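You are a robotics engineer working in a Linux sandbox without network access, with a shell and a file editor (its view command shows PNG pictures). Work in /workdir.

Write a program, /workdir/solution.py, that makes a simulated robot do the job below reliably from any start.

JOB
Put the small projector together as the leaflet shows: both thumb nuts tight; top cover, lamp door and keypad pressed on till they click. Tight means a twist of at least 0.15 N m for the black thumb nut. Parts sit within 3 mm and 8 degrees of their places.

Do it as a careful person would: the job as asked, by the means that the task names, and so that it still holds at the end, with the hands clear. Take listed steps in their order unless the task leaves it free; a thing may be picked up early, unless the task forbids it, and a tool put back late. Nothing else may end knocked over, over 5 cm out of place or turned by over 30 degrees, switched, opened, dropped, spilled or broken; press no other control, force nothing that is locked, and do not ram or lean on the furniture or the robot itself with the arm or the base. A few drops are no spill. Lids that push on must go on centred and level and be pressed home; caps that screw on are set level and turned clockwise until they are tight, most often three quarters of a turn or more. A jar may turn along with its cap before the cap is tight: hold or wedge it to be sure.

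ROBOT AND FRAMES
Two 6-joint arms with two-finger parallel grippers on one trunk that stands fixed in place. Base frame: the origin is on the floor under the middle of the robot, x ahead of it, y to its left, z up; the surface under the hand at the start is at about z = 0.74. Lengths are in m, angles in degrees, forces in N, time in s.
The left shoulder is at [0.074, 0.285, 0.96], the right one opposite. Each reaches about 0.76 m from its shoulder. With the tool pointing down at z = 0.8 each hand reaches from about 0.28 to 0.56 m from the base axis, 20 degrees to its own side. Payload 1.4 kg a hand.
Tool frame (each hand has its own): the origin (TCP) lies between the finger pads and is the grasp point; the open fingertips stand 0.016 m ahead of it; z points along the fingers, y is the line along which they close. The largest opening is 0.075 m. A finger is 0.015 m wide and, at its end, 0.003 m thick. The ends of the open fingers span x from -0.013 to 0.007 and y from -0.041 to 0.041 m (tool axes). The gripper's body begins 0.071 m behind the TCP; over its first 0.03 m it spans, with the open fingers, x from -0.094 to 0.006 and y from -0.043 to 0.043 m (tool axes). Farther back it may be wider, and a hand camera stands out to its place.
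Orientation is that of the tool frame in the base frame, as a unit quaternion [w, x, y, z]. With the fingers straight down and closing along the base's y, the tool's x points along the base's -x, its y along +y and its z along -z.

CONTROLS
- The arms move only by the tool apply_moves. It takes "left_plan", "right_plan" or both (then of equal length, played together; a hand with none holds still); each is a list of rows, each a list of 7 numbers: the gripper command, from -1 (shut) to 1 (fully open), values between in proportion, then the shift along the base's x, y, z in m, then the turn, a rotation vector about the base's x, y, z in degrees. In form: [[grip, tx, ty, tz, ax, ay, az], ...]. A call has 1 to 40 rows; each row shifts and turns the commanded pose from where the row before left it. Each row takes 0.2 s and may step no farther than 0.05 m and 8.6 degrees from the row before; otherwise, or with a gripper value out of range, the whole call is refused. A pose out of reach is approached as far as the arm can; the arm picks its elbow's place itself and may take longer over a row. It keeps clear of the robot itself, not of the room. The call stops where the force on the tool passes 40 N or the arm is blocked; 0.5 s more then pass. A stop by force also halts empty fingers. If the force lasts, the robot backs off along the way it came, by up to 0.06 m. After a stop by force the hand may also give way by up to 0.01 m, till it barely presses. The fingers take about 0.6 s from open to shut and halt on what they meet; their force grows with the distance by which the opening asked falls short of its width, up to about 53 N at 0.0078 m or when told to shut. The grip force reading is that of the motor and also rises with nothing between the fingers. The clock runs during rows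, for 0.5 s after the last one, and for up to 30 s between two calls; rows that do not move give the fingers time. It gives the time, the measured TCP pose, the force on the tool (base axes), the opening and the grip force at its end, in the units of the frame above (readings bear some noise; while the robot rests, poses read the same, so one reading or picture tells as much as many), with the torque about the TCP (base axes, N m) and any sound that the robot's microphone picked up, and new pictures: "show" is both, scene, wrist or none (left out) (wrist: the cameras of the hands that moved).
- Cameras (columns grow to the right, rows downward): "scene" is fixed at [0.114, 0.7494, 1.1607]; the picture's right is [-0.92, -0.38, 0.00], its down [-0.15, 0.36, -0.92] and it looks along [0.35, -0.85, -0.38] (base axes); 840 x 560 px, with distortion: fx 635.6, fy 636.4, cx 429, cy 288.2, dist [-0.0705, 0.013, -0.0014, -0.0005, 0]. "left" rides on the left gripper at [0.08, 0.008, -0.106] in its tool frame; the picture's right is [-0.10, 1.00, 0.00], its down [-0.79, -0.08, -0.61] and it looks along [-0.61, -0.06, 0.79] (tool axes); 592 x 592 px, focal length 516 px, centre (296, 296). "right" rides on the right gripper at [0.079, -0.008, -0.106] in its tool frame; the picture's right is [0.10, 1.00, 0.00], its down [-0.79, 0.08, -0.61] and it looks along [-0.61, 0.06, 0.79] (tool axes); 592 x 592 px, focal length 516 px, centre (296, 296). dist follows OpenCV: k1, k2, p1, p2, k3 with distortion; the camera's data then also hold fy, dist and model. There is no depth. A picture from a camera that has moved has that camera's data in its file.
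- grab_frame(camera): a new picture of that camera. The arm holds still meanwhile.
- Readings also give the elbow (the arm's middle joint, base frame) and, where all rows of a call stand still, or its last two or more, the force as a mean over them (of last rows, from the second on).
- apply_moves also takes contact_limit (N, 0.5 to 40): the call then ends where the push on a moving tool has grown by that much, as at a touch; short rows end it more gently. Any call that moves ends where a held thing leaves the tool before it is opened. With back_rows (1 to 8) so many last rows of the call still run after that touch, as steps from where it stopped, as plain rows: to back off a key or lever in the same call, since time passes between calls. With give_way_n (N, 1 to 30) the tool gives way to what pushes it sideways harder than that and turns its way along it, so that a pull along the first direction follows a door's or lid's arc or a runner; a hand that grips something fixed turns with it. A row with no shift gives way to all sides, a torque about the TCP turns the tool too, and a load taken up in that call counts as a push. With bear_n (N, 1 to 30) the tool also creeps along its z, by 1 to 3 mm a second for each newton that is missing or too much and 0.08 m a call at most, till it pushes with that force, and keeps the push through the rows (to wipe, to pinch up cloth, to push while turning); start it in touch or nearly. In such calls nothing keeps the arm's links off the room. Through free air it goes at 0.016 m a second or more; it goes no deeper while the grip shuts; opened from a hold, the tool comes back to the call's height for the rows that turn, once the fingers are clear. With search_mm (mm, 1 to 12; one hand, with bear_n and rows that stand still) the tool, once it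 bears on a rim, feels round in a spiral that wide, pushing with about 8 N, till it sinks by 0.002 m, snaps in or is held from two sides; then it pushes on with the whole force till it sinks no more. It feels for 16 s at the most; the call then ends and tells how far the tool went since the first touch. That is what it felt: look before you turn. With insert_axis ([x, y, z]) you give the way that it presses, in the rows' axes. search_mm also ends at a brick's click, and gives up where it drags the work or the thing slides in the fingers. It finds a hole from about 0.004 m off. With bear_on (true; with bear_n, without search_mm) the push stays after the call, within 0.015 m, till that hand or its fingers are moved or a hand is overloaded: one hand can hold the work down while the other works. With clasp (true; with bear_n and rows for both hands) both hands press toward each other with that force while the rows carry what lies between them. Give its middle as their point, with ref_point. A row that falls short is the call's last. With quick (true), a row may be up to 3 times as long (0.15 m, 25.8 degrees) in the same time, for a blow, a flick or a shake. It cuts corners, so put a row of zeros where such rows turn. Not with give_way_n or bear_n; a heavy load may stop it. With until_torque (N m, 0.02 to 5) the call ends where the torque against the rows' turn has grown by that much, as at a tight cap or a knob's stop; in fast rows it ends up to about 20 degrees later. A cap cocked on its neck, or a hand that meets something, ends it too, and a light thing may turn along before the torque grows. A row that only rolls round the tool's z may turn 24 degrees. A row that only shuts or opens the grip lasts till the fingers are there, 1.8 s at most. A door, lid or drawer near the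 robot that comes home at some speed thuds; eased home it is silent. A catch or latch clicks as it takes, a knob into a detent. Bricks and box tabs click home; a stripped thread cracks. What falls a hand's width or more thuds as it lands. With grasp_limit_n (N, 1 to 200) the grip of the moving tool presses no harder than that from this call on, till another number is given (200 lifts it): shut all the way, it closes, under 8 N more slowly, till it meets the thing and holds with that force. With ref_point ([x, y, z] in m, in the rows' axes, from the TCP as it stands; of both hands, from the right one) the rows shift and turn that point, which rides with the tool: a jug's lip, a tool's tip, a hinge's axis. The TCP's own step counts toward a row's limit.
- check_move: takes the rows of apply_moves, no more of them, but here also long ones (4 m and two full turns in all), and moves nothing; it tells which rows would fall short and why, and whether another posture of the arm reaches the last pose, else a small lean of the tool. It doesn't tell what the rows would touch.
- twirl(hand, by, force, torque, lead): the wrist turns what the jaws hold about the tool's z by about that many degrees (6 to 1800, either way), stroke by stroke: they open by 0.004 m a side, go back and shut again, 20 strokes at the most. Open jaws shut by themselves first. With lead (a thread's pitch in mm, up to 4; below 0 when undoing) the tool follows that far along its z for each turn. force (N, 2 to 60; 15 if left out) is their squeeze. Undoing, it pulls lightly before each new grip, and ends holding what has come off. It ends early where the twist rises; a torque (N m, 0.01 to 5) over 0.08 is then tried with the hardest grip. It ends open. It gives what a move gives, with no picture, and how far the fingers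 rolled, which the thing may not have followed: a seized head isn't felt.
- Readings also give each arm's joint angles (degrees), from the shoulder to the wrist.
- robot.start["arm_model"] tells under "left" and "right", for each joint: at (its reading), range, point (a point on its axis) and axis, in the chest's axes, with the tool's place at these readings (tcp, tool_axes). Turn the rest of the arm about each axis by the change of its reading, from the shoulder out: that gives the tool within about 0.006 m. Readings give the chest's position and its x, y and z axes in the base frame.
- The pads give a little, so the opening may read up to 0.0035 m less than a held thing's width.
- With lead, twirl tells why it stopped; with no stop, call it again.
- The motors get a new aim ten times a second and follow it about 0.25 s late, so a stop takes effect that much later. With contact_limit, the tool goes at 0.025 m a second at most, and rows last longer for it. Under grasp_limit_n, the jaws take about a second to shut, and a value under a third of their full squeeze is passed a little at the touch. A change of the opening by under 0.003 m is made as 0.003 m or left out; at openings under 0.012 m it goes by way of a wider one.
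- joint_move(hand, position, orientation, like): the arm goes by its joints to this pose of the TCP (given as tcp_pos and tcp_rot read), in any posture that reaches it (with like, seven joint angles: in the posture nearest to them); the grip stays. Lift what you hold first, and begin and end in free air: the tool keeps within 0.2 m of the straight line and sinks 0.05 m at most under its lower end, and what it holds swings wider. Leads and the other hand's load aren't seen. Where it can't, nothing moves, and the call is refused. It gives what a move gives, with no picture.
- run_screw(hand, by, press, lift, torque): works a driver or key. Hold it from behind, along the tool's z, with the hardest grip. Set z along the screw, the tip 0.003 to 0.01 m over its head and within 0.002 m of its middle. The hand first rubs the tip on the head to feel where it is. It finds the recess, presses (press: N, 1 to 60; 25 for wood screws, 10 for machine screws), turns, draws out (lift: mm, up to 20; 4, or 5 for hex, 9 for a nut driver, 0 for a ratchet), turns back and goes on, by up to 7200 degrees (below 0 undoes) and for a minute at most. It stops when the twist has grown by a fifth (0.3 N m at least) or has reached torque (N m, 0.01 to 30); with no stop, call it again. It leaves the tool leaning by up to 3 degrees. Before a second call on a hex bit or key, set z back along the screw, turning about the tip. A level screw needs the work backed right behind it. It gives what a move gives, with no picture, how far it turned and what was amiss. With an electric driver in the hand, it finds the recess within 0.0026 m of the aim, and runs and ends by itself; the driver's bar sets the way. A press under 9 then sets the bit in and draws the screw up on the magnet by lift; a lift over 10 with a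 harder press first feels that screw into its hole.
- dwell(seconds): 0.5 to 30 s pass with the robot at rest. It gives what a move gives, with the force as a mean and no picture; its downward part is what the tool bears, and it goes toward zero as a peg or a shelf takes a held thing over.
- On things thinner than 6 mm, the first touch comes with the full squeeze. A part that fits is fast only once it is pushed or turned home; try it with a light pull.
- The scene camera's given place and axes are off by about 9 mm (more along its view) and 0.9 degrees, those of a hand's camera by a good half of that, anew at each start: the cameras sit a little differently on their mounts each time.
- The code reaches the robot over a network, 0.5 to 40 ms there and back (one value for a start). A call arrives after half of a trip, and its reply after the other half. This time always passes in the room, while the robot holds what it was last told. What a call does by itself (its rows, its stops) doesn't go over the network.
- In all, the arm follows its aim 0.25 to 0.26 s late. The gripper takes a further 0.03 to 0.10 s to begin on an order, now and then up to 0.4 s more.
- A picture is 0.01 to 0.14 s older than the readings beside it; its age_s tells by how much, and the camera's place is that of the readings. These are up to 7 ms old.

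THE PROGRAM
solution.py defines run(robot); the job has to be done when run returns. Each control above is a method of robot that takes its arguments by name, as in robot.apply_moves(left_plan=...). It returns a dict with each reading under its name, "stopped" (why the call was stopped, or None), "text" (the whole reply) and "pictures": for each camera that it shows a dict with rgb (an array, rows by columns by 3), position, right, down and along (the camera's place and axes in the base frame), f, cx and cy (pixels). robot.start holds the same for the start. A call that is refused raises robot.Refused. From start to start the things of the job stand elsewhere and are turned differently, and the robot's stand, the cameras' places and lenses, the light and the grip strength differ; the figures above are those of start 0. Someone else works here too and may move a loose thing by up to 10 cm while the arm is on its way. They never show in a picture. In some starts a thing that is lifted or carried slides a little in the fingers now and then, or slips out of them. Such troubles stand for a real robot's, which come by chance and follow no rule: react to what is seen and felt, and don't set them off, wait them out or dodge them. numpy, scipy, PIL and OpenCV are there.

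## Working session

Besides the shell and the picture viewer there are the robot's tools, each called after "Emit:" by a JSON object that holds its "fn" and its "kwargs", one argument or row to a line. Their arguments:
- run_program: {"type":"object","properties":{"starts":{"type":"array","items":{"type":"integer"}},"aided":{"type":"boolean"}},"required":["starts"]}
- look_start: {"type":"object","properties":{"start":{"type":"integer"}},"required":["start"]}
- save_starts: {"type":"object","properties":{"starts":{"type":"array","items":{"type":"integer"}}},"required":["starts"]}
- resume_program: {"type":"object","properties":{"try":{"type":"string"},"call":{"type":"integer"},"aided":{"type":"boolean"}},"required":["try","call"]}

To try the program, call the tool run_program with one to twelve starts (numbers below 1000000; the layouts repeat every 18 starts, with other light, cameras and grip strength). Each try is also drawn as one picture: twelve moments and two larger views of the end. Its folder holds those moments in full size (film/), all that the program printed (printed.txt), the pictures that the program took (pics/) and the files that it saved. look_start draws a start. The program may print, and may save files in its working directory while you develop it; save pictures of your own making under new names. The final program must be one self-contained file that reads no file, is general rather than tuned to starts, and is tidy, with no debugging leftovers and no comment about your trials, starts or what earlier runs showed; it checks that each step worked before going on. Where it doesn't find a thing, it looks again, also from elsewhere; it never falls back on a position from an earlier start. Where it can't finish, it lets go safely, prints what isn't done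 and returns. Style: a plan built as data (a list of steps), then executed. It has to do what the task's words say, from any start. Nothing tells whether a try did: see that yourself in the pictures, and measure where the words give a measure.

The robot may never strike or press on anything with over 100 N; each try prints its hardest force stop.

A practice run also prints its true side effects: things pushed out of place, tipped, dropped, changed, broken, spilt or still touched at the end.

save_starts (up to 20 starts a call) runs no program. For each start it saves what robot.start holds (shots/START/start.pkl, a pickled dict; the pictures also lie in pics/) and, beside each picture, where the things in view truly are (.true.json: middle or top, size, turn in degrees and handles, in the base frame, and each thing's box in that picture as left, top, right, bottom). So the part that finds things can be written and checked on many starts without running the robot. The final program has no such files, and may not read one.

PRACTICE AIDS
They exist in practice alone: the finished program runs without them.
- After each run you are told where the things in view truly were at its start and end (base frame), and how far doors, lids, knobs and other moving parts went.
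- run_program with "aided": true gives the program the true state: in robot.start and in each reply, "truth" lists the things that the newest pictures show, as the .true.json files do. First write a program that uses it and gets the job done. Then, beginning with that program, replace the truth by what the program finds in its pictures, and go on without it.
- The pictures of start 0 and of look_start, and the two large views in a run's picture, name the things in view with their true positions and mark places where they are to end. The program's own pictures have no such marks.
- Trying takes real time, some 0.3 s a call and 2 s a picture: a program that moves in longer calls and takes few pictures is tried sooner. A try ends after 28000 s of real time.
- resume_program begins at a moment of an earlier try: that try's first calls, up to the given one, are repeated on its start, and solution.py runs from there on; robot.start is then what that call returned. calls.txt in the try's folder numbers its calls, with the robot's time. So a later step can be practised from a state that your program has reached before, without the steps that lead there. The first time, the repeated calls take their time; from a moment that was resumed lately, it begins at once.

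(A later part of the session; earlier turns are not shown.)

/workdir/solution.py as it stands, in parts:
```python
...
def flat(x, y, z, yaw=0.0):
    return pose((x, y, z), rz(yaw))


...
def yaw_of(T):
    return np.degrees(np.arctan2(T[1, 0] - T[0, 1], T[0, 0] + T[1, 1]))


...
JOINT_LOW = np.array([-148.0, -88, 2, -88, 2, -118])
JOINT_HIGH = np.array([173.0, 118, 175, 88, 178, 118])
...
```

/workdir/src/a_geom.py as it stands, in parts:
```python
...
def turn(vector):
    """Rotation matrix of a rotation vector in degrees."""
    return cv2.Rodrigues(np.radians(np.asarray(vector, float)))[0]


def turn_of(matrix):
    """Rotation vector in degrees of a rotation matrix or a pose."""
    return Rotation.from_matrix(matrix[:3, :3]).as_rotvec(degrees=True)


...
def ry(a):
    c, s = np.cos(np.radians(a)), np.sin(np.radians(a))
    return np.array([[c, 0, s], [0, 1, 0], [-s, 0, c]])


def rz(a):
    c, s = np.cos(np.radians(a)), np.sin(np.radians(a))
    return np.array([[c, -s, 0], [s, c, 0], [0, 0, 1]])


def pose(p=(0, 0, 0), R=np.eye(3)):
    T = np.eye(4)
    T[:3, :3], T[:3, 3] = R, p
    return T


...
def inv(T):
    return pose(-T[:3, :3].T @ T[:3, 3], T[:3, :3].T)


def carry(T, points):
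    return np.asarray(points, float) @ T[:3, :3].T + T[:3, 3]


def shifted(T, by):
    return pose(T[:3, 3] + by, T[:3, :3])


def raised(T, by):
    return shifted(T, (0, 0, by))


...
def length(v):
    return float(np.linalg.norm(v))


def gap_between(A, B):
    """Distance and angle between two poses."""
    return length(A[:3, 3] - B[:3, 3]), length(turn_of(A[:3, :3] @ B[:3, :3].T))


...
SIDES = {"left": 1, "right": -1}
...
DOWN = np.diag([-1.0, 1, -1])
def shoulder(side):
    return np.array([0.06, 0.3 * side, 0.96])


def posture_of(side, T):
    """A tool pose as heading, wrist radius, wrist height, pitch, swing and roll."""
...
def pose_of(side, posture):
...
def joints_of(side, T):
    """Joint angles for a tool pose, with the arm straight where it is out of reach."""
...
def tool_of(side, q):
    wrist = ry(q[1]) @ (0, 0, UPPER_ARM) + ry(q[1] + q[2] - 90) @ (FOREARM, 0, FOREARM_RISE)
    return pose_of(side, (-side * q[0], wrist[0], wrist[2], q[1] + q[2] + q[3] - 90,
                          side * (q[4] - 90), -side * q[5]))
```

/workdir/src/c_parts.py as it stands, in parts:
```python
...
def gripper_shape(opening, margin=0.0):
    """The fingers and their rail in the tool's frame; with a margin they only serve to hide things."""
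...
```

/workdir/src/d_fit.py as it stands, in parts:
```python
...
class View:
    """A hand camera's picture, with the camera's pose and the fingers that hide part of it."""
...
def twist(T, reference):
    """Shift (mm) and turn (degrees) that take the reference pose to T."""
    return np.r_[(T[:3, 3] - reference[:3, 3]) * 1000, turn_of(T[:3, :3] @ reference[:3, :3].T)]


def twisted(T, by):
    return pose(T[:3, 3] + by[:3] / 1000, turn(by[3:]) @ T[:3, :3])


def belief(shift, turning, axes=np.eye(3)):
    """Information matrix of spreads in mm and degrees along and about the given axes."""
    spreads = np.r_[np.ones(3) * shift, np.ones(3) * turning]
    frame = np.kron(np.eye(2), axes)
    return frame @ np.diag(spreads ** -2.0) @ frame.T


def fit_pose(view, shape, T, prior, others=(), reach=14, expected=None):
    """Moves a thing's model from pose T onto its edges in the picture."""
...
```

```bash
cd /workdir; cat > src/e_map.py <<'E'


# ------------------------------- where things are, and how the arms are misread

BENCH = 0.74
RESTING = np.array([1, 1, 0.0, 0, 0, 1])


def lever(T, point):
    """Turns a twist about a pose's origin into the same twist about another point."""
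    x, y, z = np.radians(point - T[:3, 3]) * 1000
    M = np.eye(6)
    M[:3, 3:] = [[0, z, -y], [-z, 0, x], [y, -x, 0]]
    return M


def axes_of(T):
    return np.kron(np.eye(2), T[:3, :3])


class Thing:
    """One thing of the job. It stands on the bench, or rides with a hand or another thing."""

    def __init__(self, name, kind, slot):
        self.name, self.kind, self.slot, self.shape = name, KINDS[kind], slot, KINDS[kind].shape
        self.sort, self.parent, self.local, self.fitted = kind, None, None, False

    @property
    def T(self):
        return self.local if self.parent is None else self.parent.T @ self.local

    @property
    def known(self):
        return self.local is not None

    @property
    def middle(self):
        return carry(self.T, self.kind.middle)

    def slopes(self, size):
        """How the pose follows the map's numbers."""
        H = np.zeros((6, size))
        if self.parent is not None:
            H = lever(self.parent.T, self.T[:3, 3]) @ self.parent.slopes(size)
        H[:, self.slot] = np.eye(6) if self.parent is None else axes_of(self.parent.T)
        return H

    def correct(self, by):
        self.local = twisted(self.local, by)


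class Calibration:
    """Takes an arm's readings to the true poses of its camera and its fingers.

    The numbers are: six joint offsets, the wrist's sag, the shoulder's shift and tilt, the twist of
    the camera's mount, and a further twist that holds only near the present pose."""

    SPREADS = np.r_[2, 2, 2, 3.5, 2, 2, 1.0, 6, 6, 6, 0.4, 0.4, 5, 5, 5, 0.4, 0.4, 0.4, 0.9, 0.9, 0.9, 0.15, 0.15, 0.15]

    def __init__(self, side, mount, slot):
        self.side, self.mount, self.slot = side, mount, slot
        self.numbers = np.zeros(len(self.SPREADS))
        self.fingers = inv(mount)
        self.read = self.viewed = self.cached = None

    def camera(self, read, numbers=None):
        x = self.numbers if numbers is None else numbers
        q = joints_of(self.side, read)
        true = q + x[:6]
        true[3] += x[6] * np.hypot(read[0, 2], read[1, 2])
        root = pose(shoulder(self.side))
        base = twisted(root, np.r_[x[7:12], 0]) @ inv(root)
        mount = self.mount @ twisted(np.eye(4), x[12:18] + x[18:])
        return base @ tool_of(self.side, true) @ inv(tool_of(self.side, q)) @ read @ mount

    def reading_for(self, T):
        """The pose that the arm reads when its fingers truly are at T."""
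        read = T
        for _ in range(3):
            read = read @ inv(self.camera(read) @ self.fingers) @ T
            read = pose(read[:3, 3], turn(turn_of(read)))
        return read

    def set_reading(self, read):
        self.read, self.cached = read, None
        self.T = self.camera(read) @ self.fingers

    def slopes(self, size):
        if self.cached is None:
            steps = np.eye(len(self.numbers)) * 0.01
            moved = [self.camera(self.read, self.numbers + step) @ self.fingers for step in steps]
            self.cached = np.array([twist(T, self.T) for T in moved]).T / 0.01
        H = np.zeros((6, size))
        H[:, self.slot] = self.cached
        return H

    def correct(self, by):
        self.numbers = self.numbers + by
        self.T = self.camera(self.read) @ self.fingers


class Map:
    """A Kalman filter over the poses of all things and the calibrations of both arms."""

    def __init__(self, mounts):
        count = len(Calibration.SPREADS)
        self.eyes = {hand: Calibration(SIDES[hand], mount, slice(k * count, (k + 1) * count))
                     for k, (hand, mount) in enumerate(mounts.items())}
        names = [(name, name) for name in KINDS if name not in ("spacer", "nut")]
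        names += [(f"{kind} {k}", kind) for kind in ("spacer", "nut") for k in (1, 2)]
        self.things = {name: Thing(name, kind, slice(2 * count + 6 * k, 2 * count + 6 * k + 6))
                       for k, (name, kind) in enumerate(names)}
        self.P = np.diag(np.r_[Calibration.SPREADS, Calibration.SPREADS, np.ones(6 * len(names))] ** 2)

    def __getitem__(self, name):
        return self.things[name]

    def known(self, *without):
        return [t for t in self.things.values() if t.known and t not in without]

    def put(self, thing, T, spreads, parent=None):
        """Sets a thing's pose anew, with spreads along and about the bench's axes."""
        thing.parent, thing.local = parent, T if parent is None else inv(parent.T) @ T
        self.P[thing.slot], self.P[:, thing.slot] = 0, 0
        self.loosen(thing, np.maximum(spreads, 0.1))

    def loosen(self, thing, spreads):
        axes = np.eye(6) if thing.parent is None else axes_of(thing.parent.T).T
        self.P[thing.slot, thing.slot] += axes @ np.diag(np.asarray(spreads, float) ** 2) @ axes.T

    def attend(self, view):
        """Makes a view the present one of its camera; what held only near the last one fades."""
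        eye = view.eye
        eye.set_reading(view.read)
        if eye.viewed is not None:
            distance, angle = gap_between(eye.viewed, view.read)
            kept = 0.9 * np.exp(-distance / 0.1 - angle / 40)
            part = np.arange(eye.slot.stop - 6, eye.slot.stop)
            self.P[part] *= kept
            self.P[:, part] *= kept
            self.P[part, part] += (1 - kept ** 2) * Calibration.SPREADS[-6:] ** 2
            eye.correct(np.r_[np.zeros(len(eye.numbers) - 6), (kept - 1) * eye.numbers[-6:]])
        eye.viewed = view.read
        self.aim(view)

    def aim(self, view):
        view.camera = view.eye.T @ inv(view.eye.fingers)
        view.fingers = [(view.mask, view.eye.T)]

    def others(self, view, thing):
        """What may hide the thing or show behind it in the view."""
        shown = []
        for other in self.known(thing):
            x, y, z = carry(inv(view.camera), other.middle)
            if max(abs(x), abs(y)) < 0.6 * z + 0.6 * length(other.kind.size):
                shown.append((other.shape, other.T))
        return shown

    def doubt(self, view, thing):
        """Slopes and covariance of a thing's pose as the view's camera would see it."""
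        size = len(self.P)
        H = thing.slopes(size) - lever(view.eye.T, thing.T[:3, 3]) @ view.eye.slopes(size)
        return H, H @ self.P @ H.T + np.eye(6) * 0.03 ** 2

    def match(self, view, thing, start=None, slack=None):
        """Fits a thing to the picture, as far from where it is expected as the doubt allows."""
        S = self.doubt(view, thing)[1]
        if slack is not None:
            S = S + np.diag(np.asarray(slack, float) ** 2)
        if start is None:
            distance = max(0.1, length(thing.middle - view.camera[:3, 3]))
            spread = np.sqrt(np.diag(S)[:3].max()) / 1000 + np.radians(np.sqrt(np.diag(S)[3:].max())) * length(thing.kind.size) / 3
            reach = int(np.clip(3 * spread / distance * view.f, 7, 70))
        else:
            reach = 12
        others = self.others(view, thing)
        fit = fit_pose(view, thing.shape, thing.T if start is None else start, np.linalg.inv(S), others, reach, thing.T)
        if reach > 20:
            fit = fit_pose(view, thing.shape, fit.T, np.linalg.inv(S), others, 10, thing.T)
        change = twist(fit.T, thing.T)
        fit.surprise, fit.doubt = float(change @ np.linalg.solve(S, change)), S
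        return fit

    def learn(self, view, thing, fit):
        """Takes a fit into the map."""
        H, S = self.doubt(view, thing)
        pull = (fit.information + np.linalg.inv(fit.doubt)) @ twist(fit.T, thing.T)
        gain = self.P @ H.T @ np.linalg.inv(np.eye(6) + fit.information @ S)
        change = gain @ pull
        self.P -= gain @ fit.information @ H @ self.P
        self.P = (self.P + self.P.T) / 2
        for item in [*self.eyes.values(), *self.known()]:
            item.correct(change[item.slot])
        self.aim(view)

    def observe(self, view, thing, least=0.6):
        """Looks for a thing where it should be and learns from it; tells whether it is there."""
        fit = self.match(view, thing)
        good = fit.share >= least and fit.count >= 25 and fit.surprise < 40
        if good:
            self.learn(view, thing, fit)
        return good
E
cat > src/f_arm.py <<'E'


# ---------------------------------------------------------------- the arms

FULL_OPENING = 0.075
LONGEST = 0.513


class Trouble(Exception):
    """A step did not go as it should."""


def tool_turn(yaw, tilt=0.0):
    """The tool pointing down, its camera behind it, and tilted ahead in the direction of yaw."""
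    return rz(yaw) @ ry(-tilt) @ DOWN


def camera_pose(picture):
    axes = np.array([picture[name] for name in ("right", "down", "along")]).T
    return pose(picture["position"], Rotation.from_matrix(axes).as_matrix())


def tool_pose(reply, hand):
    w, x, y, z = reply[hand + "_tcp_rot"]
    return pose(reply[hand + "_tcp_pos"], Rotation.from_quat([x, y, z, w]).as_matrix())


class Arm:
    """Moves one hand to true poses, and takes its pictures."""

    def __init__(self, robot, hand, world):
        self.robot, self.hand, self.side, self.world = robot, hand, SIDES[hand], world
        self.eye, self.gain, self.held = world.eyes[hand], None, None
        self.take_in(robot.start)
        self.aim, self.bias, self.grip = self.read, np.zeros(6), FULL_OPENING

    def take_in(self, reply):
        self.reply, self.read = reply, tool_pose(reply, self.hand)
        self.opening = reply[self.hand + "_opening"]
        self.eye.set_reading(self.read)

    @property
    def T(self):
        return self.eye.T

    def play(self, path, hold=0, pace=1.0, **options):
        """Runs through poses as the arm reads them; tells why it stopped early, if it did."""
        rows, A = [], self.aim
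        grip = float(np.clip(2 * self.grip / FULL_OPENING - 1, -1, 1))
        for B in path:
            shift, turning = B[:3, 3] - A[:3, 3], turn_of(B[:3, :3] @ A[:3, :3].T)
            n = int(np.ceil(max(1, length(shift) / 0.049 / pace, length(turning) / 8.5 / pace)))
            rows += [[grip, *(shift / n).tolist(), *(turning / n).tolist()]] * n
            A = B
        rows += [[grip, 0, 0, 0, 0, 0, 0]] * hold
        self.aim = A
        for first in range(0, len(rows), 40):
            self.take_in(self.robot.apply_moves(**{self.hand + "_plan": rows[first:first + 40]}, **options))
            why = self.reply["stopped"] or next((text for key, text in self.reply.items() if "out of reach" in key), None)
            if why:
                self.resync()
                return why
        return None

    def resync(self):
        self.aim, self.bias = self.read, np.zeros(6)

    def aim_for(self, T):
        return twisted(self.eye.reading_for(T), self.bias)

    def go(self, T, **options):
        """Straight to a true pose."""
        return self.play([self.aim_for(T)], **options)

    def set_grip(self, opening, **options):
        self.grip = opening
        return self.play([], hold=1, **options)

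    def travel(self, T, level):
        """To a true pose by way of a safe height of the tool's centre."""
        self.bias = np.zeros(6)
        goal = self.aim_for(T)
        level += max(0.0, goal[2, 3] - T[2, 3])
        ends = [raised(E, max(0.0, level - E[2, 3])) for E in (self.aim, goal)]
        first, last = (posture_of(self.side, E) for E in ends)
        n = int(np.ceil(max(1, np.abs(first - last)[[0, 3, 4, 5]].max() / 6.5, gap_between(*ends)[0] / 0.04)))
        path = []
        for t in np.linspace(0, 1, n + 1):
            posture = first + (last - first) * t
            posture[2] += max(0.0, level - pose_of(self.side, posture)[2, 3])
            posture[1] = min(posture[1], np.sqrt(LONGEST ** 2 - posture[2] ** 2))
            path.append(pose_of(self.side, posture))
        if ends[1][2, 3] > goal[2, 3] + 0.015:
            path.append(raised(goal, 0.01))
        return self.play(path + [goal])

    def look(self):
        picture = self.robot.grab_frame(camera=self.hand)["pictures"][self.hand]
        view = View(picture, np.eye(4), gain=self.gain)
        self.gain = view.gain
        view.eye, view.read = self.eye, camera_pose(picture) @ inv(self.eye.mount)
        view.mask = gripper_shape(self.opening, 0.8)
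        self.world.attend(view)
        return view

    def find_fingers(self, view):
        """Learns from a picture of the open hand where the fingers are before the camera."""
        shape, due = gripper_shape(self.opening), view.camera @ inv(self.eye.mount)
        view.fingers, fits = [], []
        for nearer in (-0.008, 0, 0.008):
            fit = fit_pose(view, shape, shifted(due, view.camera[:3, 2] * nearer), belief(6, 0.4), (), 45, due)
            fits.append(fit_pose(view, shape, fit.T, belief(6, 0.4), (), 10, due))
        best = max(fits, key=lambda fit: fit.share)
        return best.share, inv(view.camera) @ best.T
E
python -c "
import pickle
st=pickle.load(open('shots/3/start.pkl','rb')); print(st.keys()); print({k:v for k,v in st['pictures']['left'].items() if k!='rgb'})"; cat runs/006_start0/calls.txt | head -5
```

```text
dict_keys(['stopped', 'text', 'time_s', 'left_tcp_pos', 'left_tcp_rot', 'left_contact_force', 'left_wrist_torque', 'left_opening', 'left_grasp_force', 'left_joint angles', 'left_elbow', 'right_tcp_pos', 'right_tcp_rot', 'right_contact_force', 'right_wrist_torque', 'right_opening', 'right_grasp_force', 'right_joint angles', 'right_elbow', 'chest position', 'chest axes', 'pictures', 'arm_model'])
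{'position': array([0.1889, 0.054 , 1.0655]), 'right': array([ 0.0988,  0.9951, -0.0047]), 'down': array([ 0.7808, -0.0745,  0.6203]), 'along': array([ 0.6169, -0.0651, -0.7844]), 'f': 516.0, 'cx': 296.0, 'cy': 296.0, 'age_s': 0.1}
1 3.0 s apply_moves
2 5.5 s apply_moves
3 6.8 s apply_moves
4 8.1 s apply_moves
5 9.4 s apply_moves
```

```bash
cd /workdir; cat > src/g_plan.py <<'E'


# -------------------------------------------------------- choosing grips

# x, y and the height of the fingertips on the part, direction of closing, width (mm), and a cost
GRIPS = {
    "wheel": [(0, 0, 30, 0, 44, 0), (0, 0, 30, 90, 8, 0.5)],
    "optics": [(0, -6, 20, 0, 56, 0), (0, 4, 20, 0, 56, 0.5)],
    "fan": [(0, 0, 34, 0, 50, 0), (0, 0, 34, 90, 15, 0.5)],
    "lamp": [(0, 0, 36.5, 0, 8, 0), (0, 0, 21, 90, 46, 0), (0, 0, 21, 0, 46, 0.3)],
    "ballast": [(0, 0, 22, 0, 56, 0.3), (0, 0, 20, 90, 12, 0.3)],
    "blower": [(x, 0, 6.5, 90, 46, abs(x) / 20) for x in (-9, 0, 9)] + [(0, y, 6.5, 0, 46, abs(y) / 20) for y in (-9, 0, 9)],
    "mains": [(0, 0, 9, 90, 26, 0), (0, 0, 12, 0, 27.4, 1)],
    "filter": [(0, 0, 27, 0, 50, 0), (0, 0, 28, 90, 10, 0.5)],
    "speaker": [(0, 0, 17, 0, 36, 0), (0, 0, 17, 90, 12, 0.5)],
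    "spacer": [(0, 0, 14, 0, 12, 0)],
    "video": [(0, 0, 6, 90, 23.4, 0), (0, 0, 6, 0, 24, 0.5)],
    "nut": [(0, 0, 9, 0, 22.8, 0)],
    "keypad": [(0, 0, 6.5, 90, 30, 0), (0, 0, 6.5, 0, 48, 0.3)],
    "door": [(0, 0, 9.5, 90, 6.8, 0), (0, 0, 9.5, 0, 30, 0.5)],
    "cover": [(30, 61.4, 32, 90, 27.2, 0), (-46, -66.6, 32, 90, 16.7, 0.5), (-88.5, -34, 32, 0, 33, 1), (78.6, 35, 32, 0, 52.8, 1)],
    "case": [(x, s * 73.5, 9, 90, 3, abs(x) / 80) for x in (-75, -40, -10, 20, 75) for s in BOTH if (x, s) != (20, -1)]
            + [(s * 103.5, y, 9, 0, 3, 1) for y in (-50, 6) for s in BOTH],
}
TILTS = (-12, 0, 10, 18, 25, 32, 38, 44, 50)
MARGINS = (1, 2, 3, 4, 6, 9)


def hand_points():
    """Points on the fingers (y as of a shut hand) and on the rail and the camera, with room to spare."""
    sections = np.array(FINGER_SECTIONS)[::-1]
    finger = []
    for z in [*np.arange(16, -30, -3.0), *np.arange(-32, -65, -6.0)]:
        x0, x1, y0, y1 = (np.interp(z, sections[:, 0], column) for column in sections[:, 1:].T)
        step = 3.0 if z > -30 else 6.0
        finger += [(x, y1, z) for x in np.linspace(x0, x1, int((x1 - x0) / step) + 2)]
        finger += [(x, y, z) for x in (x0, x1) for y in np.linspace(y0, y1, int((y1 - y0) / step) + 2)[:-1]]
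    rail = [(x, y, z) for x in range(-102, 23, 8) for y in range(-72, 73, 8) for z in (-56, -90) if z == -56 or x > 10]
    ball = np.mgrid[-3:4, -3:4, -3:4].reshape(3, -1).T
    ball = ball[np.abs(ball).max(1) == 3]
    camera = ball / np.linalg.norm(ball, axis=1)[:, None] * 30 + (86, 0, -114)
    return np.array(finger) / 1000, np.vstack([rail, camera]) / 1000


FINGER_POINTS, BODY_POINTS = hand_points()


def gripper_points(opening):
    finger = FINGER_POINTS + (0, opening / 2, 0)
    return np.vstack([finger, finger * (1, -1, 1), BODY_POINTS])


class Relief:
    """The heights of a scene in cells of 1 mm, widened by each of the margins."""

    def __init__(self, scene, ground=BENCH):
        self.ground, tops = ground, []
        for shape, T in scene:
            tops += np.split(carry(T, shape.corners), shape.starts[1:])
        everything = np.vstack(tops)[:, :2]
        self.corner = everything.min(0) - 0.012
        self.size = np.ceil((everything.max(0) + 0.012 - self.corner) * 1000).astype(int)
        heights = np.full(self.size[::-1], ground, np.float32)
        for top in sorted(tops, key=lambda top: top[:, 2].max()):
            outline = cv2.convexHull(np.rint((top[:, :2] - self.corner) * 16000).astype(np.int32))
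            cv2.fillConvexPoly(heights, outline, float(top[:, 2].max()), shift=4)
        self.layers = []
        for margin in range(1, MARGINS[-1] + 1):
            if margin in MARGINS:
                self.layers.append(heights)
            heights = cv2.dilate(heights, cv2.getStructuringElement(cv2.MORPH_CROSS if margin % 2 else cv2.MORPH_RECT, (3, 3)))
        self.top = float(heights.max())

    def clearance(self, points):
        """About how many mm the points keep from the scene, also while they rise straight up."""
        points = points[points[:, 2] < self.top + 0.003]
        x, y = np.clip(np.rint((points[:, :2] - self.corner) * 1000).astype(int), 0, self.size - 1).T
        passed = 0
        for margin, layer in zip(MARGINS, self.layers):
            if np.any(points[:, 2] < layer[y, x] + margin * 0.00025):
                break
            passed = margin
        return passed


class Grip:
    """The tool's pose in a part's frame, and the width between the fingers."""

    def __init__(self, spot, yaw, tilt, width, cost):
        R = tool_turn(yaw, tilt)
        tip = np.asarray(spot, float) + (0, 0, 6 * abs(np.sin(np.radians(tilt))))
        tip[:2] += rz(yaw)[:2, 0] * 5 * np.sin(np.radians(tilt - 20))
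        self.G = pose((tip - R @ (1, 0, 16)) / 1000, R)
        self.tilt, self.width, self.cost = tilt, width / 1000, cost

    def opening(self, room):
        return min(FULL_OPENING, self.width + 2 * room)


def grips_of(kind):
    own = Relief([(KINDS[kind].shape, np.eye(4))], ground=0.0)
    turns = range(0, 360, 15) if KINDS[kind].symmetry == ROUND else (90, -90)
    grips = [Grip((x, y, z), angle + by, tilt, width, cost)
             for x, y, z, angle, width, cost in GRIPS[kind] for by in turns for tilt in TILTS]
    return [grip for grip in grips if own.clearance(carry(grip.G, gripper_points(grip.opening(0.0025))))]


def strain(arm, T):
    """A cost for how awkward a true tool pose is for the arm; infinite where it is out of reach."""
    x = arm.eye.numbers
    read = shifted(T @ inv(arm.eye.fingers) @ inv(twisted(np.eye(4), x[12:18])) @ inv(arm.eye.mount), -x[7:10] / 1000)
    posture = posture_of(arm.side, read)
    spare = LONGEST - np.hypot(posture[1], posture[2])
    if spare < 0:
        return np.inf
    q = joints_of(arm.side, read) - x[:6]
    room = min(np.min(q - JOINT_LOW), np.min(JOINT_HIGH - q))
    camera = carry(T, (0.086, 0, -0.114))
    if room < 3 or q[2] < 19 or camera[0] < 0.225 or posture[1] < 0.16:
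        return np.inf
    return (2 * max(0, 1 - spare / 0.04) ** 2 + max(0, 1 - room / 15) + (max(0, abs(posture[4]) - 20) / 25) ** 2
            + max(0, 0.26 - posture[1]) / 0.05)
E
cat > dev/aid.py <<'E'
import pickle,time
np.set_printoptions(precision=2,suppress=True,linewidth=170)
TN={'case':'projector bottom case','cover':'projector top cover','holder':'slotted module holder','wheel':'colour wheel cassette','optics':'optical unit','fan':'exhaust fan','lamp':'lamp cartridge','ballast':'ballast card','blower':'lamp blower','mains':'mains board','filter':'pleated filter','speaker':'small loudspeaker','spacer':'board spacer','video':'video board','nut':'black thumb nut','keypad':'keypad','door':'lamp door'}
def true_poses(truth):
    out={}
    for k,n in TN.items():
        c=[t for t in truth if t['name']==n]
        for i,t in enumerate(c):
            T=flat(*t['centre'][:2],t['foot_top_z'][0],t['yaw'])
            if k=='optics': T=T@flat(0,0.0185,0)
            out[k+(f' {i+1}' if k in('nut','spacer') else '')]=T
    if 'holder' not in out and 'wheel' in out and abs(out['wheel'][2,3]-.748)<.001: out['holder']=raised(out['wheel'],-0.008)
    return out
def begin(robot):
    st=robot.start
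    world=Map({h:inv(tool_pose(st,h))@camera_pose(st['pictures'][h]) for h in SIDES})
    arms={h:Arm(robot,h,world) for h in SIDES}
    for n,T in true_poses(st['truth']).items(): world.put(world[n],T,np.array([1,1,.2,.1,.1,.7]))
    return world,arms
def extra(o): return {k:v for k,v in o.items() if not any(k.startswith(p) for p in('left_','right_','chest','truth','pictures','text','time_s')) and 'allow a turn' not in k and v}
E
cat > dev/e6.py <<'E'
def run(robot):
    world,arms=begin(robot); a=arms['right']; case=world['case']
    arms['left'].travel(pose([0.3,0.5,0.96],tool_turn(20)),0.9)
    v=a.look(); s,a.eye.fingers=a.find_fingers(v); print('fingers',s,twist(a.eye.fingers,inv(a.eye.mount))); world.aim(v)
    def see(v,names):
        for n in names:
            t=world[n]; f=world.match(v,t); 
            if f.count>=25: print('   ',n,round(f.share,2),f.count,round(f.surprise,1),twist(f.T,t.T))
            if f.count>=25 and f.share>0.6 and f.surprise<40: world.learn(v,t,f)
    c=case.T[:3,3]
    for yaw,tilt,z in((25,10,.95),(-40,10,.9),(90,0,.9),(25,30,.88)):
        R=tool_turn(yaw,tilt); cam=R@[0.08,0,-0.106]; ray=R@ry(-25)@[0,0,1.]
        P=pose(c-ray*(z+cam[2]-c[2])/-ray[2]-cam,R)
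        print('view',P[:3,3],strain(a,P))
        if np.isfinite(strain(a,P)): a.travel(P,0.88); see(a.look(),['case','holder','cover','optics','mains','speaker'])
    print(a.eye.numbers)
    rel=Relief([(t.shape,t.T) for t in world.known()])
    opts=[(strain(a,case.T@g.G)+g.cost+(g.tilt/25)**2+3/max(.1,rel.clearance(carry(case.T@g.G,gripper_points(0.013)))),g) for g in grips_of('case')]
    cost,g=min(opts,key=lambda o:o[0]); print('grip',cost,g.tilt,g.G[:3,3])
    a.travel(raised(case.T@g.G,0.05),0.88); see(a.look(),['case'])
    a.set_grip(0.013); print(a.opening)
    for h in (0.02,0.02,0.0):
        T=raised(case.T@g.G,h); a.go(T); e=twist(T,a.T); print('err',e); a.bias+=e
    see(a.look(),['case'])
    a.set_grip(0,grasp_limit_n=30); print('closed',a.opening,a.reply['right_grasp_force'],extra(a.reply))
    T0=case.T
    print(a.go(raised(a.T,0.012),hold=2),a.reply['right_contact_force'],extra(a.reply)); v=a.look()
    print([t for t in robot.grab_frame(camera='scene')['truth'] if 'case' in t['name']])
    for n,dy,yaw in(('',0.04,0),('',0.09,0)):
        pass
    print(a.go(raised(T0@g.G,0.09),hold=2),a.reply['right_contact_force'],extra(a.reply))
    print([t for t in robot.grab_frame(camera='scene')['truth'] if 'case' in t['name']])
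    goal=flat(0.47,-0.70,0.74,yaw_of(T0)-60)
    print(strain(a,goal@g.G),a.travel(raised(goal@g.G,0.02),0.86)); print(a.go(goal@g.G,hold=2))
    a.set_grip(0.013); a.go(raised(a.T,0.1))
    print([t for t in robot.grab_frame(camera='scene')['truth'] if 'case' in t['name']])
    a.set_grip(0.075)
    for tilt in (45,55,65):
        P=pose([0.62,-0.55,0.85],tool_turn(-25,tilt)); a.travel(P,0.88)
        why=a.go(raised(P,-0.105),contact_limit=15); print('tilt',tilt,why,a.T[:3,3],'cam',carry(a.T,[.08,0,-.106])*1000,'tip',carry(a.T,[.007,0,.016])[2]*1000,a.reply['right_contact_force'])
        robot.grab_frame(camera='scene'); a.go(P)
E
cat > mk.sh <<'E'
#!/bin/sh
cd /workdir; cat src/*.py "$@" > solution.py; python -c "import ast;ast.parse(open('solution.py').read())"
E
chmod +x mk.sh; ./mk.sh dev/aid.py dev/e6.py; python - <<'E'
exec(open('/workdir/solution.py').read())
for k in GRIPS:
    t=time.time(); g=grips_of(k); print(k,len(g),sorted(set((round(x.width*1000),x.tilt) for x in g if x.tilt in(-12,0,50,44,38))) if k!='x' else '',round(time.time()-t,2))
E
```

```text
wheel 36 [(8, -12), (8, 0), (8, 38), (8, 44), (8, 50), (44, -12), (44, 0), (44, 38), (44, 44), (44, 50)] 0.01
optics 36 [(56, -12), (56, 0), (56, 38), (56, 44), (56, 50)] 0.0
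fan 36 [(15, -12), (15, 0), (15, 38), (15, 44), (15, 50), (50, -12), (50, 0), (50, 38), (50, 44), (50, 50)] 0.0
lamp 54 [(8, -12), (8, 0), (8, 38), (8, 44), (8, 50), (46, -12), (46, 0), (46, 38), (46, 44), (46, 50)] 0.01
ballast 36 [(12, -12), (12, 0), (12, 38), (12, 44), (12, 50), (56, -12), (56, 0), (56, 38), (56, 44), (56, 50)] 0.0
blower 96 [(46, -12), (46, 0), (46, 38), (46, 44)] 0.01
mains 20 [(26, -12), (26, 0), (26, 38), (26, 44), (26, 50)] 0.0
filter 36 [(10, -12), (10, 0), (10, 38), (10, 44), (10, 50), (50, -12), (50, 0), (50, 38), (50, 44), (50, 50)] 0.0
speaker 36 [(12, -12), (12, 0), (12, 38), (12, 44), (12, 50), (36, -12), (36, 0), (36, 38), (36, 44), (36, 50)] 0.0
spacer 216 [(12, -12), (12, 0), (12, 38), (12, 44), (12, 50)] 0.02
video 32 [(23, -12), (23, 0), (23, 38), (23, 44), (24, -12), (24, 0), (24, 38), (24, 44)] 0.0
nut 216 [(23, -12), (23, 0), (23, 38), (23, 44), (23, 50)] 0.02
keypad 32 [(30, -12), (30, 0), (30, 38), (30, 44), (48, -12), (48, 0), (48, 38), (48, 44)] 0.0
door 36 [(7, -12), (7, 0), (7, 38), (7, 44), (7, 50), (30, -12), (30, 0), (30, 38), (30, 44), (30, 50)] 0.0
cover 65 [(17, -12), (17, 0), (17, 38), (17, 44), (17, 50), (27, -12), (27, 0), (27, 38), (27, 44), (27, 50), (33, -12), (33, 0), (33, 38), (33, 44), (33, 50), (53, 0), (53, 38), (53, 44)] 0.01
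case 143 [(3, -12), (3, 0), (3, 38), (3, 44), (3, 50)] 0.02
```

```bash
cd /workdir; python - <<'E'
s=open('dev/e6.py').read()
s=s.replace("goal=flat(0.47,-0.70,0.74,yaw_of(T0)-60)","goal=min([flat(x,y,0.74,yaw_of(T0)+w) for x,y in((0.45,-0.75),(0.53,-0.7)) for w in(-100,-80,-60,-40,40)],key=lambda E:strain(a,E@g.G)); print(goal[:3,3],yaw_of(goal))")
s=s.replace("P=pose([0.62,-0.55,0.85],tool_turn(-25,tilt))","P=pose([0.64,-0.12,0.85],tool_turn(10,tilt))")
open('dev/e6.py','w').write(s)
E
./mk.sh dev/aid.py dev/e6.py
```

```text
(no output)
```

Emit:
{"fn": "run_program", "kwargs": {
  "starts": [2],
  "aided": true
}}

```text
start 2: the program ran to its end; ended at 51 s after 37 calls; force stops 0; side effects: none; picture: runs/009_start2/film.png
truly, at the start (base frame, m): projector bottom case middle [0.545, -0.1, 0.764], turned -90.0 degrees; optical unit middle [0.699, -0.087, 0.761], turned 41.0 degrees; colour wheel cassette middle [0.447, -0.358, 0.771], turned 3.0 degrees; lamp cartridge middle [0.401, -0.574, 0.764], turned -111.0 degrees; exhaust fan middle [0.407, -0.226, 0.765], turned 28.0 degrees; lamp blower middle [0.603, -0.474, 0.748], turned 122.0 degrees; ballast card middle [0.732, -0.295, 0.758], turned -15.0 degrees; mains board middle [0.567, -0.352, 0.752], turned 7.0 degrees; small loudspeaker middle [0.534, -0.232, 0.755], turned 1.0 degrees; pleated filter middle [0.443, -0.274, 0.769], turned 3.0 degrees; video board middle [0.508, 0.1, 0.748], turned -109.0 degrees; board spacer middle [0.409, -0.078, 0.752], turned -41.0 degrees; board spacer middle [0.529, -0.284, 0.752], turned 72.0 degrees; black thumb nut middle [0.406, -0.03, 0.749], turned -151.0 degrees; black thumb nut middle [0.416, 0.272, 0.749], turned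 -77.0 degrees; projector top cover middle [0.685, 0.142, 0.761], turned -81.0 degrees
truly, at the end (base frame, m): projector bottom case middle [0.431, -0.738, 0.764], turned -131.0 degrees; optical unit middle [0.699, -0.087, 0.761], turned 41.0 degrees; colour wheel cassette middle [0.447, -0.358, 0.771], turned 3.0 degrees; lamp cartridge middle [0.401, -0.574, 0.764], turned -111.0 degrees; exhaust fan middle [0.407, -0.226, 0.765], turned 28.0 degrees; lamp blower middle [0.603, -0.474, 0.748], turned 122.0 degrees; ballast card middle [0.732, -0.295, 0.758], turned -15.0 degrees; mains board middle [0.567, -0.352, 0.752], turned 7.0 degrees; small loudspeaker middle [0.534, -0.232, 0.755], turned 1.0 degrees; pleated filter middle [0.443, -0.274, 0.769], turned 3.0 degrees; video board middle [0.508, 0.1, 0.748], turned -109.0 degrees; board spacer middle [0.409, -0.078, 0.752], turned -41.0 degrees; board spacer middle [0.529, -0.284, 0.752], turned 72.0 degrees; black thumb nut middle [0.406, -0.03, 0.749], turned -151.0 degrees; black thumb nut middle [0.416, 0.272, 0.749], turned -77.0 degrees; projector top cover middle [0.685, 0.142, 0.761], turned -81.0 degrees
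fingers 0.809853688453046 [-0.18  0.7   5.67 -0.15 -0.14 -0.05]
view [ 0.44 -0.15  0.95] 0.0
    case 0.93 900 2.8 [ 3.23 -6.75 -1.   -0.27  0.57 -3.81]
    cover 0.89 273 7.0 [-0.96 -2.84 -2.12 -0.31  0.27  0.09]
    optics 0.77 524 8.4 [-3.28 -0.35 -0.67  0.15  0.14 -0.12]
    speaker 0.94 161 5.4 [-0.48  2.65 -0.87  0.12 -0.06 -0.46]
view [ 0.49 -0.05  0.9 ] inf
view [ 0.55 -0.14  0.9 ] inf
view [ 0.41 -0.16  0.88] 0.0
    case 0.88 900 4.6 [ 1.97 -1.36  0.55  0.28 -0.07 -0.4 ]
    cover 0.92 266 12.4 [ 1.3  -0.42 -2.29 -0.21  0.21 -0.17]
    optics 0.59 533 2.3 [ 0.01  0.13 -0.5   0.1   0.11 -0.02]
    speaker 0.71 166 3.4 [-0.16 -0.36  0.06  0.01  0.02  0.43]
[ 0.53 -0.93  1.37 -1.2  -0.99 -3.26 -0.55  1.42 -2.41 -1.58 -0.33 -0.17 -1.63 -1.32 -2.64 -0.05  0.1  -0.06  0.38 -0.24  0.   -0.04  0.17 -0.09]
grip 0.875 0 [-0.01 -0.07  0.03]
    case 0.95 900 3.5 [-2.7   3.08  1.3   0.56  0.2   0.2 ]
0.013
err [-1.16  0.46 -1.94  0.04  0.43  0.33]
err [ 0.85  0.6   0.82  0.2  -0.05  0.09]
err [-1.06 -1.17 -1.53 -0.12 -0.05 -0.24]
    case 0.89 882 1.9 [-0.38 -0.48  0.92  0.14 -0.05  0.02]
closed 0.0029 29.2 {}
None [-3.3, -3.3, -1.6] {}
[{'name': 'projector bottom case', 'centre': [0.544, -0.1, 0.764], 'size': [0.21, 0.15, 0.048], 'yaw': -90.0, 'tilt': 0, 'foot_top_z': [0.74, 0.788]}]
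None [2.6, 1.0, -1.9] {}
[{'name': 'projector bottom case', 'centre': [0.537, -0.103, 0.837], 'size': [0.21, 0.15, 0.048], 'yaw': -90.0, 'tilt': 3, 'foot_top_z': [0.808, 0.865]}]
[ 0.45 -0.75  0.74] -129.9417254453872
0.4885617678777659 None
None
[{'name': 'projector bottom case', 'centre': [0.431, -0.738, 0.764], 'size': [0.21, 0.15, 0.048], 'yaw': -131.0, 'tilt': 0, 'foot_top_z': [0.74, 0.788]}]
tilt 45 None [ 0.64 -0.12  0.75] cam [ 512.77 -142.04  769.54] tip 736.3280665086706 [-0.2, -0.3, 1.7]
tilt 55 None [ 0.64 -0.12  0.75] cam [ 510.39 -141.47  745.62] tip 736.4725499399776 [-7.5, -2.9, 4.2]
tilt 65 stopped in row 3 (right hand): the force on the tool changed by as much as was asked; the commanded pose now lies on the row's line, as far along as the tool got [ 0.64 -0.12  0.78] cam [ 511.48 -141.68  748.89] tip 763.1015694679693 [0.4, 1.3, 1.1]
```

```bash
cd /workdir
ls runs/009_start2/pics | grep scene.png; python - <<'E'
import cv2,glob,numpy as np
fs=sorted(glob.glob('/workdir/runs/009_start2/pics/*scene.png'))[-4:]
ims=[cv2.imread(f) for f in fs]
cv2.imwrite('/workdir/v/a.jpg',np.vstack([np.hstack(ims[:2]),np.hstack(ims[2:])]))
E
```

```text
000_scene.png
019_scene.png
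021_scene.png
027_scene.png
032_scene.png
037_scene.png
042_scene.png
```

View /workdir/v/a.jpg

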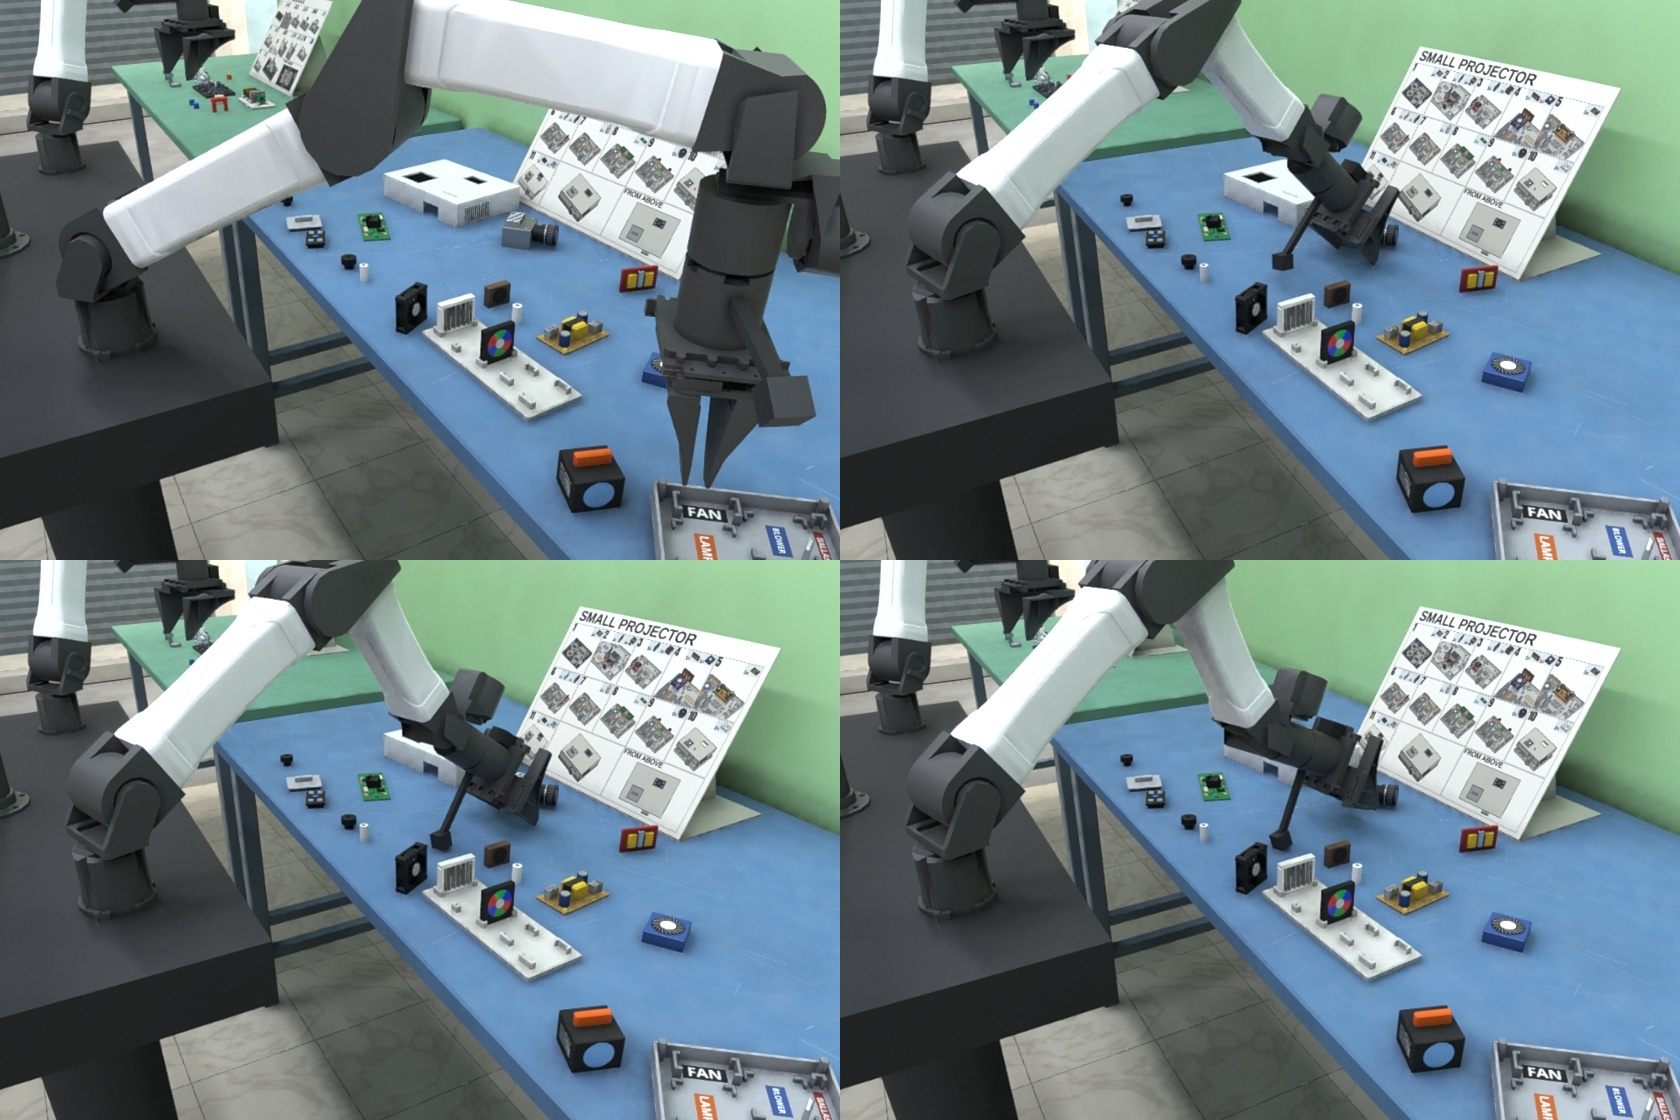

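```bash
cd /workdir; python - <<'E'
s=open('src/g_plan.py').read()
s=s.replace("[:, None] * 30 + (86, 0, -114)","[:, None] * 21 + (82, 0, -109)").replace("38, 44, 50)","38, 44, 50, 56)")
open('src/g_plan.py','w').write(s)
s=open('src/f_arm.py').read()
s=s.replace("    def look(self):",'''    def miss(self, T):
        return twist(self.eye.reading_for(T), self.read)

    def settle(self, T, tolerance, tries=6):
        """Comes down to a pose, every joint from the same side each time, and trims the aim until it is met."""
        for _ in range(tries):
            goal = self.aim_for(T)
            q = joints_of(self.side, goal)
            up = joints_of(self.side, raised(goal, 0.002)) - q
            away = up + np.where(up < -0.02, -1, 1) * SLACK
            run_in = [tool_of(self.side, q + away * share) @ inv(tool_of(self.side, q)) @ goal for share in (1, 1, 0.6, 0.25)]
            why = self.play(run_in + [goal])
            if why:
                raise Trouble(why)
            miss = self.miss(T)
            print('      settle', miss)
            if length(miss[:2]) < tolerance and abs(miss[2]) < 1.5 + tolerance and length(miss[3:]) < 0.2 + 0.6 * tolerance:
                return
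            self.bias += miss * (1.0 if length(miss[:3]) > 1.5 else 0.7)

    def look(self):''').replace("LONGEST = 0.513","LONGEST = 0.513\nSLACK = np.array([0.7, 0.7, 0.7, 0.7, 0.8, 0.9])")
open('src/f_arm.py','w').write(s)
E
cat > dev/e7.py <<'E'
SEAT={k:flat(v[0][0]/1000,v[0][1]/1000,FLOOR/1000,90 if k in('wheel','fan','filter','speaker') else 0) for k,v in BAYS.items()}
ENTRY={k:v[4]/1000 for k,v in BAYS.items()}
for k,(x,y) in enumerate(STUDS):
    SEAT[f'spacer {k+1}']=flat(x/1000,y/1000,0.008); SEAT[f'nut {k+1}']=flat(x/1000,y/1000,0.0336); ENTRY[f'spacer {k+1}']=0.035; ENTRY[f'nut {k+1}']=0.0095
SEAT['video']=flat(0.0205,0.036,0.032); ENTRY['video']=0.011
def run(robot):
    world,arms=begin(robot); case=world['case']; LOG=[]
    def see(a,names,tag=''):
        v=a.look(); out=[]
        for n in names:
            t=world[n]
            if not t.known: continue
            f=world.match(v,t); ok=f.count>=25 and f.share>0.55 and f.surprise<40
            if f.count>=25: out.append(f'{n} {f.share:.2f}/{f.count} s{f.surprise:.0f} {twist(f.T,t.T)}'+('' if ok else ' REJ'))
            if ok: world.learn(v,t,f)
        print('    see',tag,' | '.join(out)); LOG.append(dict(tag=tag,hand=a.hand,rgb=np.clip(v.raw,0,255).astype(np.uint8),cam=v.camera,tool=a.T,opening=a.opening,things={t.name:t.T for t in world.known()}))
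        return v
    def truth(n):
        tr=true_poses(robot.grab_frame(camera='scene')['truth'])
        if 'case' in tr: print('    TRUE',[(k,twist(inv(tr['case'])@T,SEAT[n])) for k,T in tr.items() if k.split()[0]==n.split()[0]],'case',tr['case'][:2,3]*1000,round(yaw_of(tr['case'])))
    park=lambda a: a.travel(pose([0.3,0.5*a.side,0.96],tool_turn(20*a.side)),0.9)
    park(arms['left'])
    for h in ('right',):
        a=arms[h]; v=a.look(); s,a.eye.fingers=a.find_fingers(v); world.aim(v); c=case.T[:3,3]
        for yaw,tilt,z,dy in((25,10,.95,0),(-40,0,.9,0),(90,0,.9,0),(25,30,.88,0),(-20,10,.93,-.35),(-90,0,.9,-.35)):
            R=tool_turn(yaw,tilt); cam=R@[0.08,0,-0.106]; ray=R@ry(-25)@[0,0,1.]
            P=pose(c+[0,dy,0]-ray*(z+cam[2]-c[2])/-ray[2]-cam,R)
            if np.isfinite(strain(a,P)): a.travel(P,0.88); see(a,['case','holder','cover','lamp','mains','blower','fan'],'cal')
    for n in ['wheel','optics','fan','lamp','ballast','blower','mains','filter','speaker']:
        t=world[n]; rel=Relief([(o.shape,o.T) for o in world.known(t)]); opts=[]
        for g in grips_of(t.sort):
            c0=strain(a,t.T@g.G)
            if not np.isfinite(c0): continue
            c0+=6/max(.01,rel.clearance(carry(t.T@g.G,gripper_points(g.opening(0.004)))))**2+g.cost+((g.tilt-5)/25)**2
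            for k in range(t.kind.symmetry):
                S=SEAT[n]@flat(0,0,0,360*k/t.kind.symmetry); P=case.T@S@g.G; c1=strain(a,P)
                if np.isfinite(c1): opts.append((c0+c1+3/max(.01,rel.clearance(carry(P,gripper_points(g.opening(0.002)))))**2,g,S))
        if not opts or min(o[0] for o in opts)>20: print(n,'no option'); continue
        cost,g,S=min(opts,key=lambda o:o[0]); print(n,'cost %.1f'%cost,'tilt',g.tilt,'w',g.width,'t',robot.grab_frame and a.reply['time_s'])
        top=t.kind.size[2]-carry(g.G,[0,0,.016])[2]
        a.grip=0.075; a.travel(raised(t.T@g.G,top+0.025),0.87); world.loosen(t,[2,2,0,0,0,2]); see(a,['holder',n],'pre')
        a.grip=g.opening(0.006); a.settle(raised(t.T@g.G,top+0.004),1.5,3); a.go(t.T@g.G); print('    at grip',a.miss(t.T@g.G))
        a.set_grip(0,grasp_limit_n=20); print('    closed',a.opening,a.reply['right_grasp_force'],extra(a.reply))
        L=inv(a.T)@t.T; L0=inv(g.G); d=L@inv(L0); L=pose([d[0,3],0,d[2,3]],ry(turn_of(d)[1]))@L0
        world.put(t,a.T@L,np.array([1.5,1.5,1.5,1.5,1.5,1.5]),a.eye)
        a.go(raised(a.T,0.075)); see(a,[n],'lifted')
        goal=lambda h: raised(case.T@S,h)@inv(t.local)
        a.travel(goal(0.058),carry(t.T,[0,0,0])[2]*0+0.83+a.T[2,3]-t.T[2,3]); world.loosen(t,[.3]*6); see(a,['case',n],'high')
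        e=ENTRY[n]
        a.settle(goal(e+0.005),0.8,3); see(a,['case',n],'low')
        a.settle(goal(e+0.004),0.35,6); see(a,['case',n],'low2'); print('    before',twist(goal(e+0.004),a.T))
        why=a.go(goal(-0.003),pace=0.07); m=twist(goal(0),a.T); print('    down',why,m,a.reply['right_contact_force'],extra(a.reply))
        if m[2]<-2.5:
            why=a.play([],hold=2,bear_n=8,search_mm=4,insert_axis=[0,0,-1]); m=twist(goal(0),a.T); print('    search',why,m,a.reply['right_contact_force'],extra(a.reply)); a.resync()
        world.loosen(case,[1,1,0,0,0,.5]); world.loosen(t,[.5]*6); see(a,['case',n],'in'); print('    seat',twist(inv(case.T)@t.T,S))
        T=t.T; a.set_grip(g.opening(0.0025)); world.put(t,T,np.array([1,1,1.5,1.5,1.5,1]),case)
        a.go(raised(a.T,top+0.012)); a.set_grip(0.075); see(a,['case',n],'after'); print('    seat',twist(t.local,S)); truth(n)
        a.go(raised(a.T,0.03))
    pickle.dump(LOG,open('log.pkl','wb'))
E
./mk.sh dev/aid.py dev/e7.py
```

```text
(no output)
```

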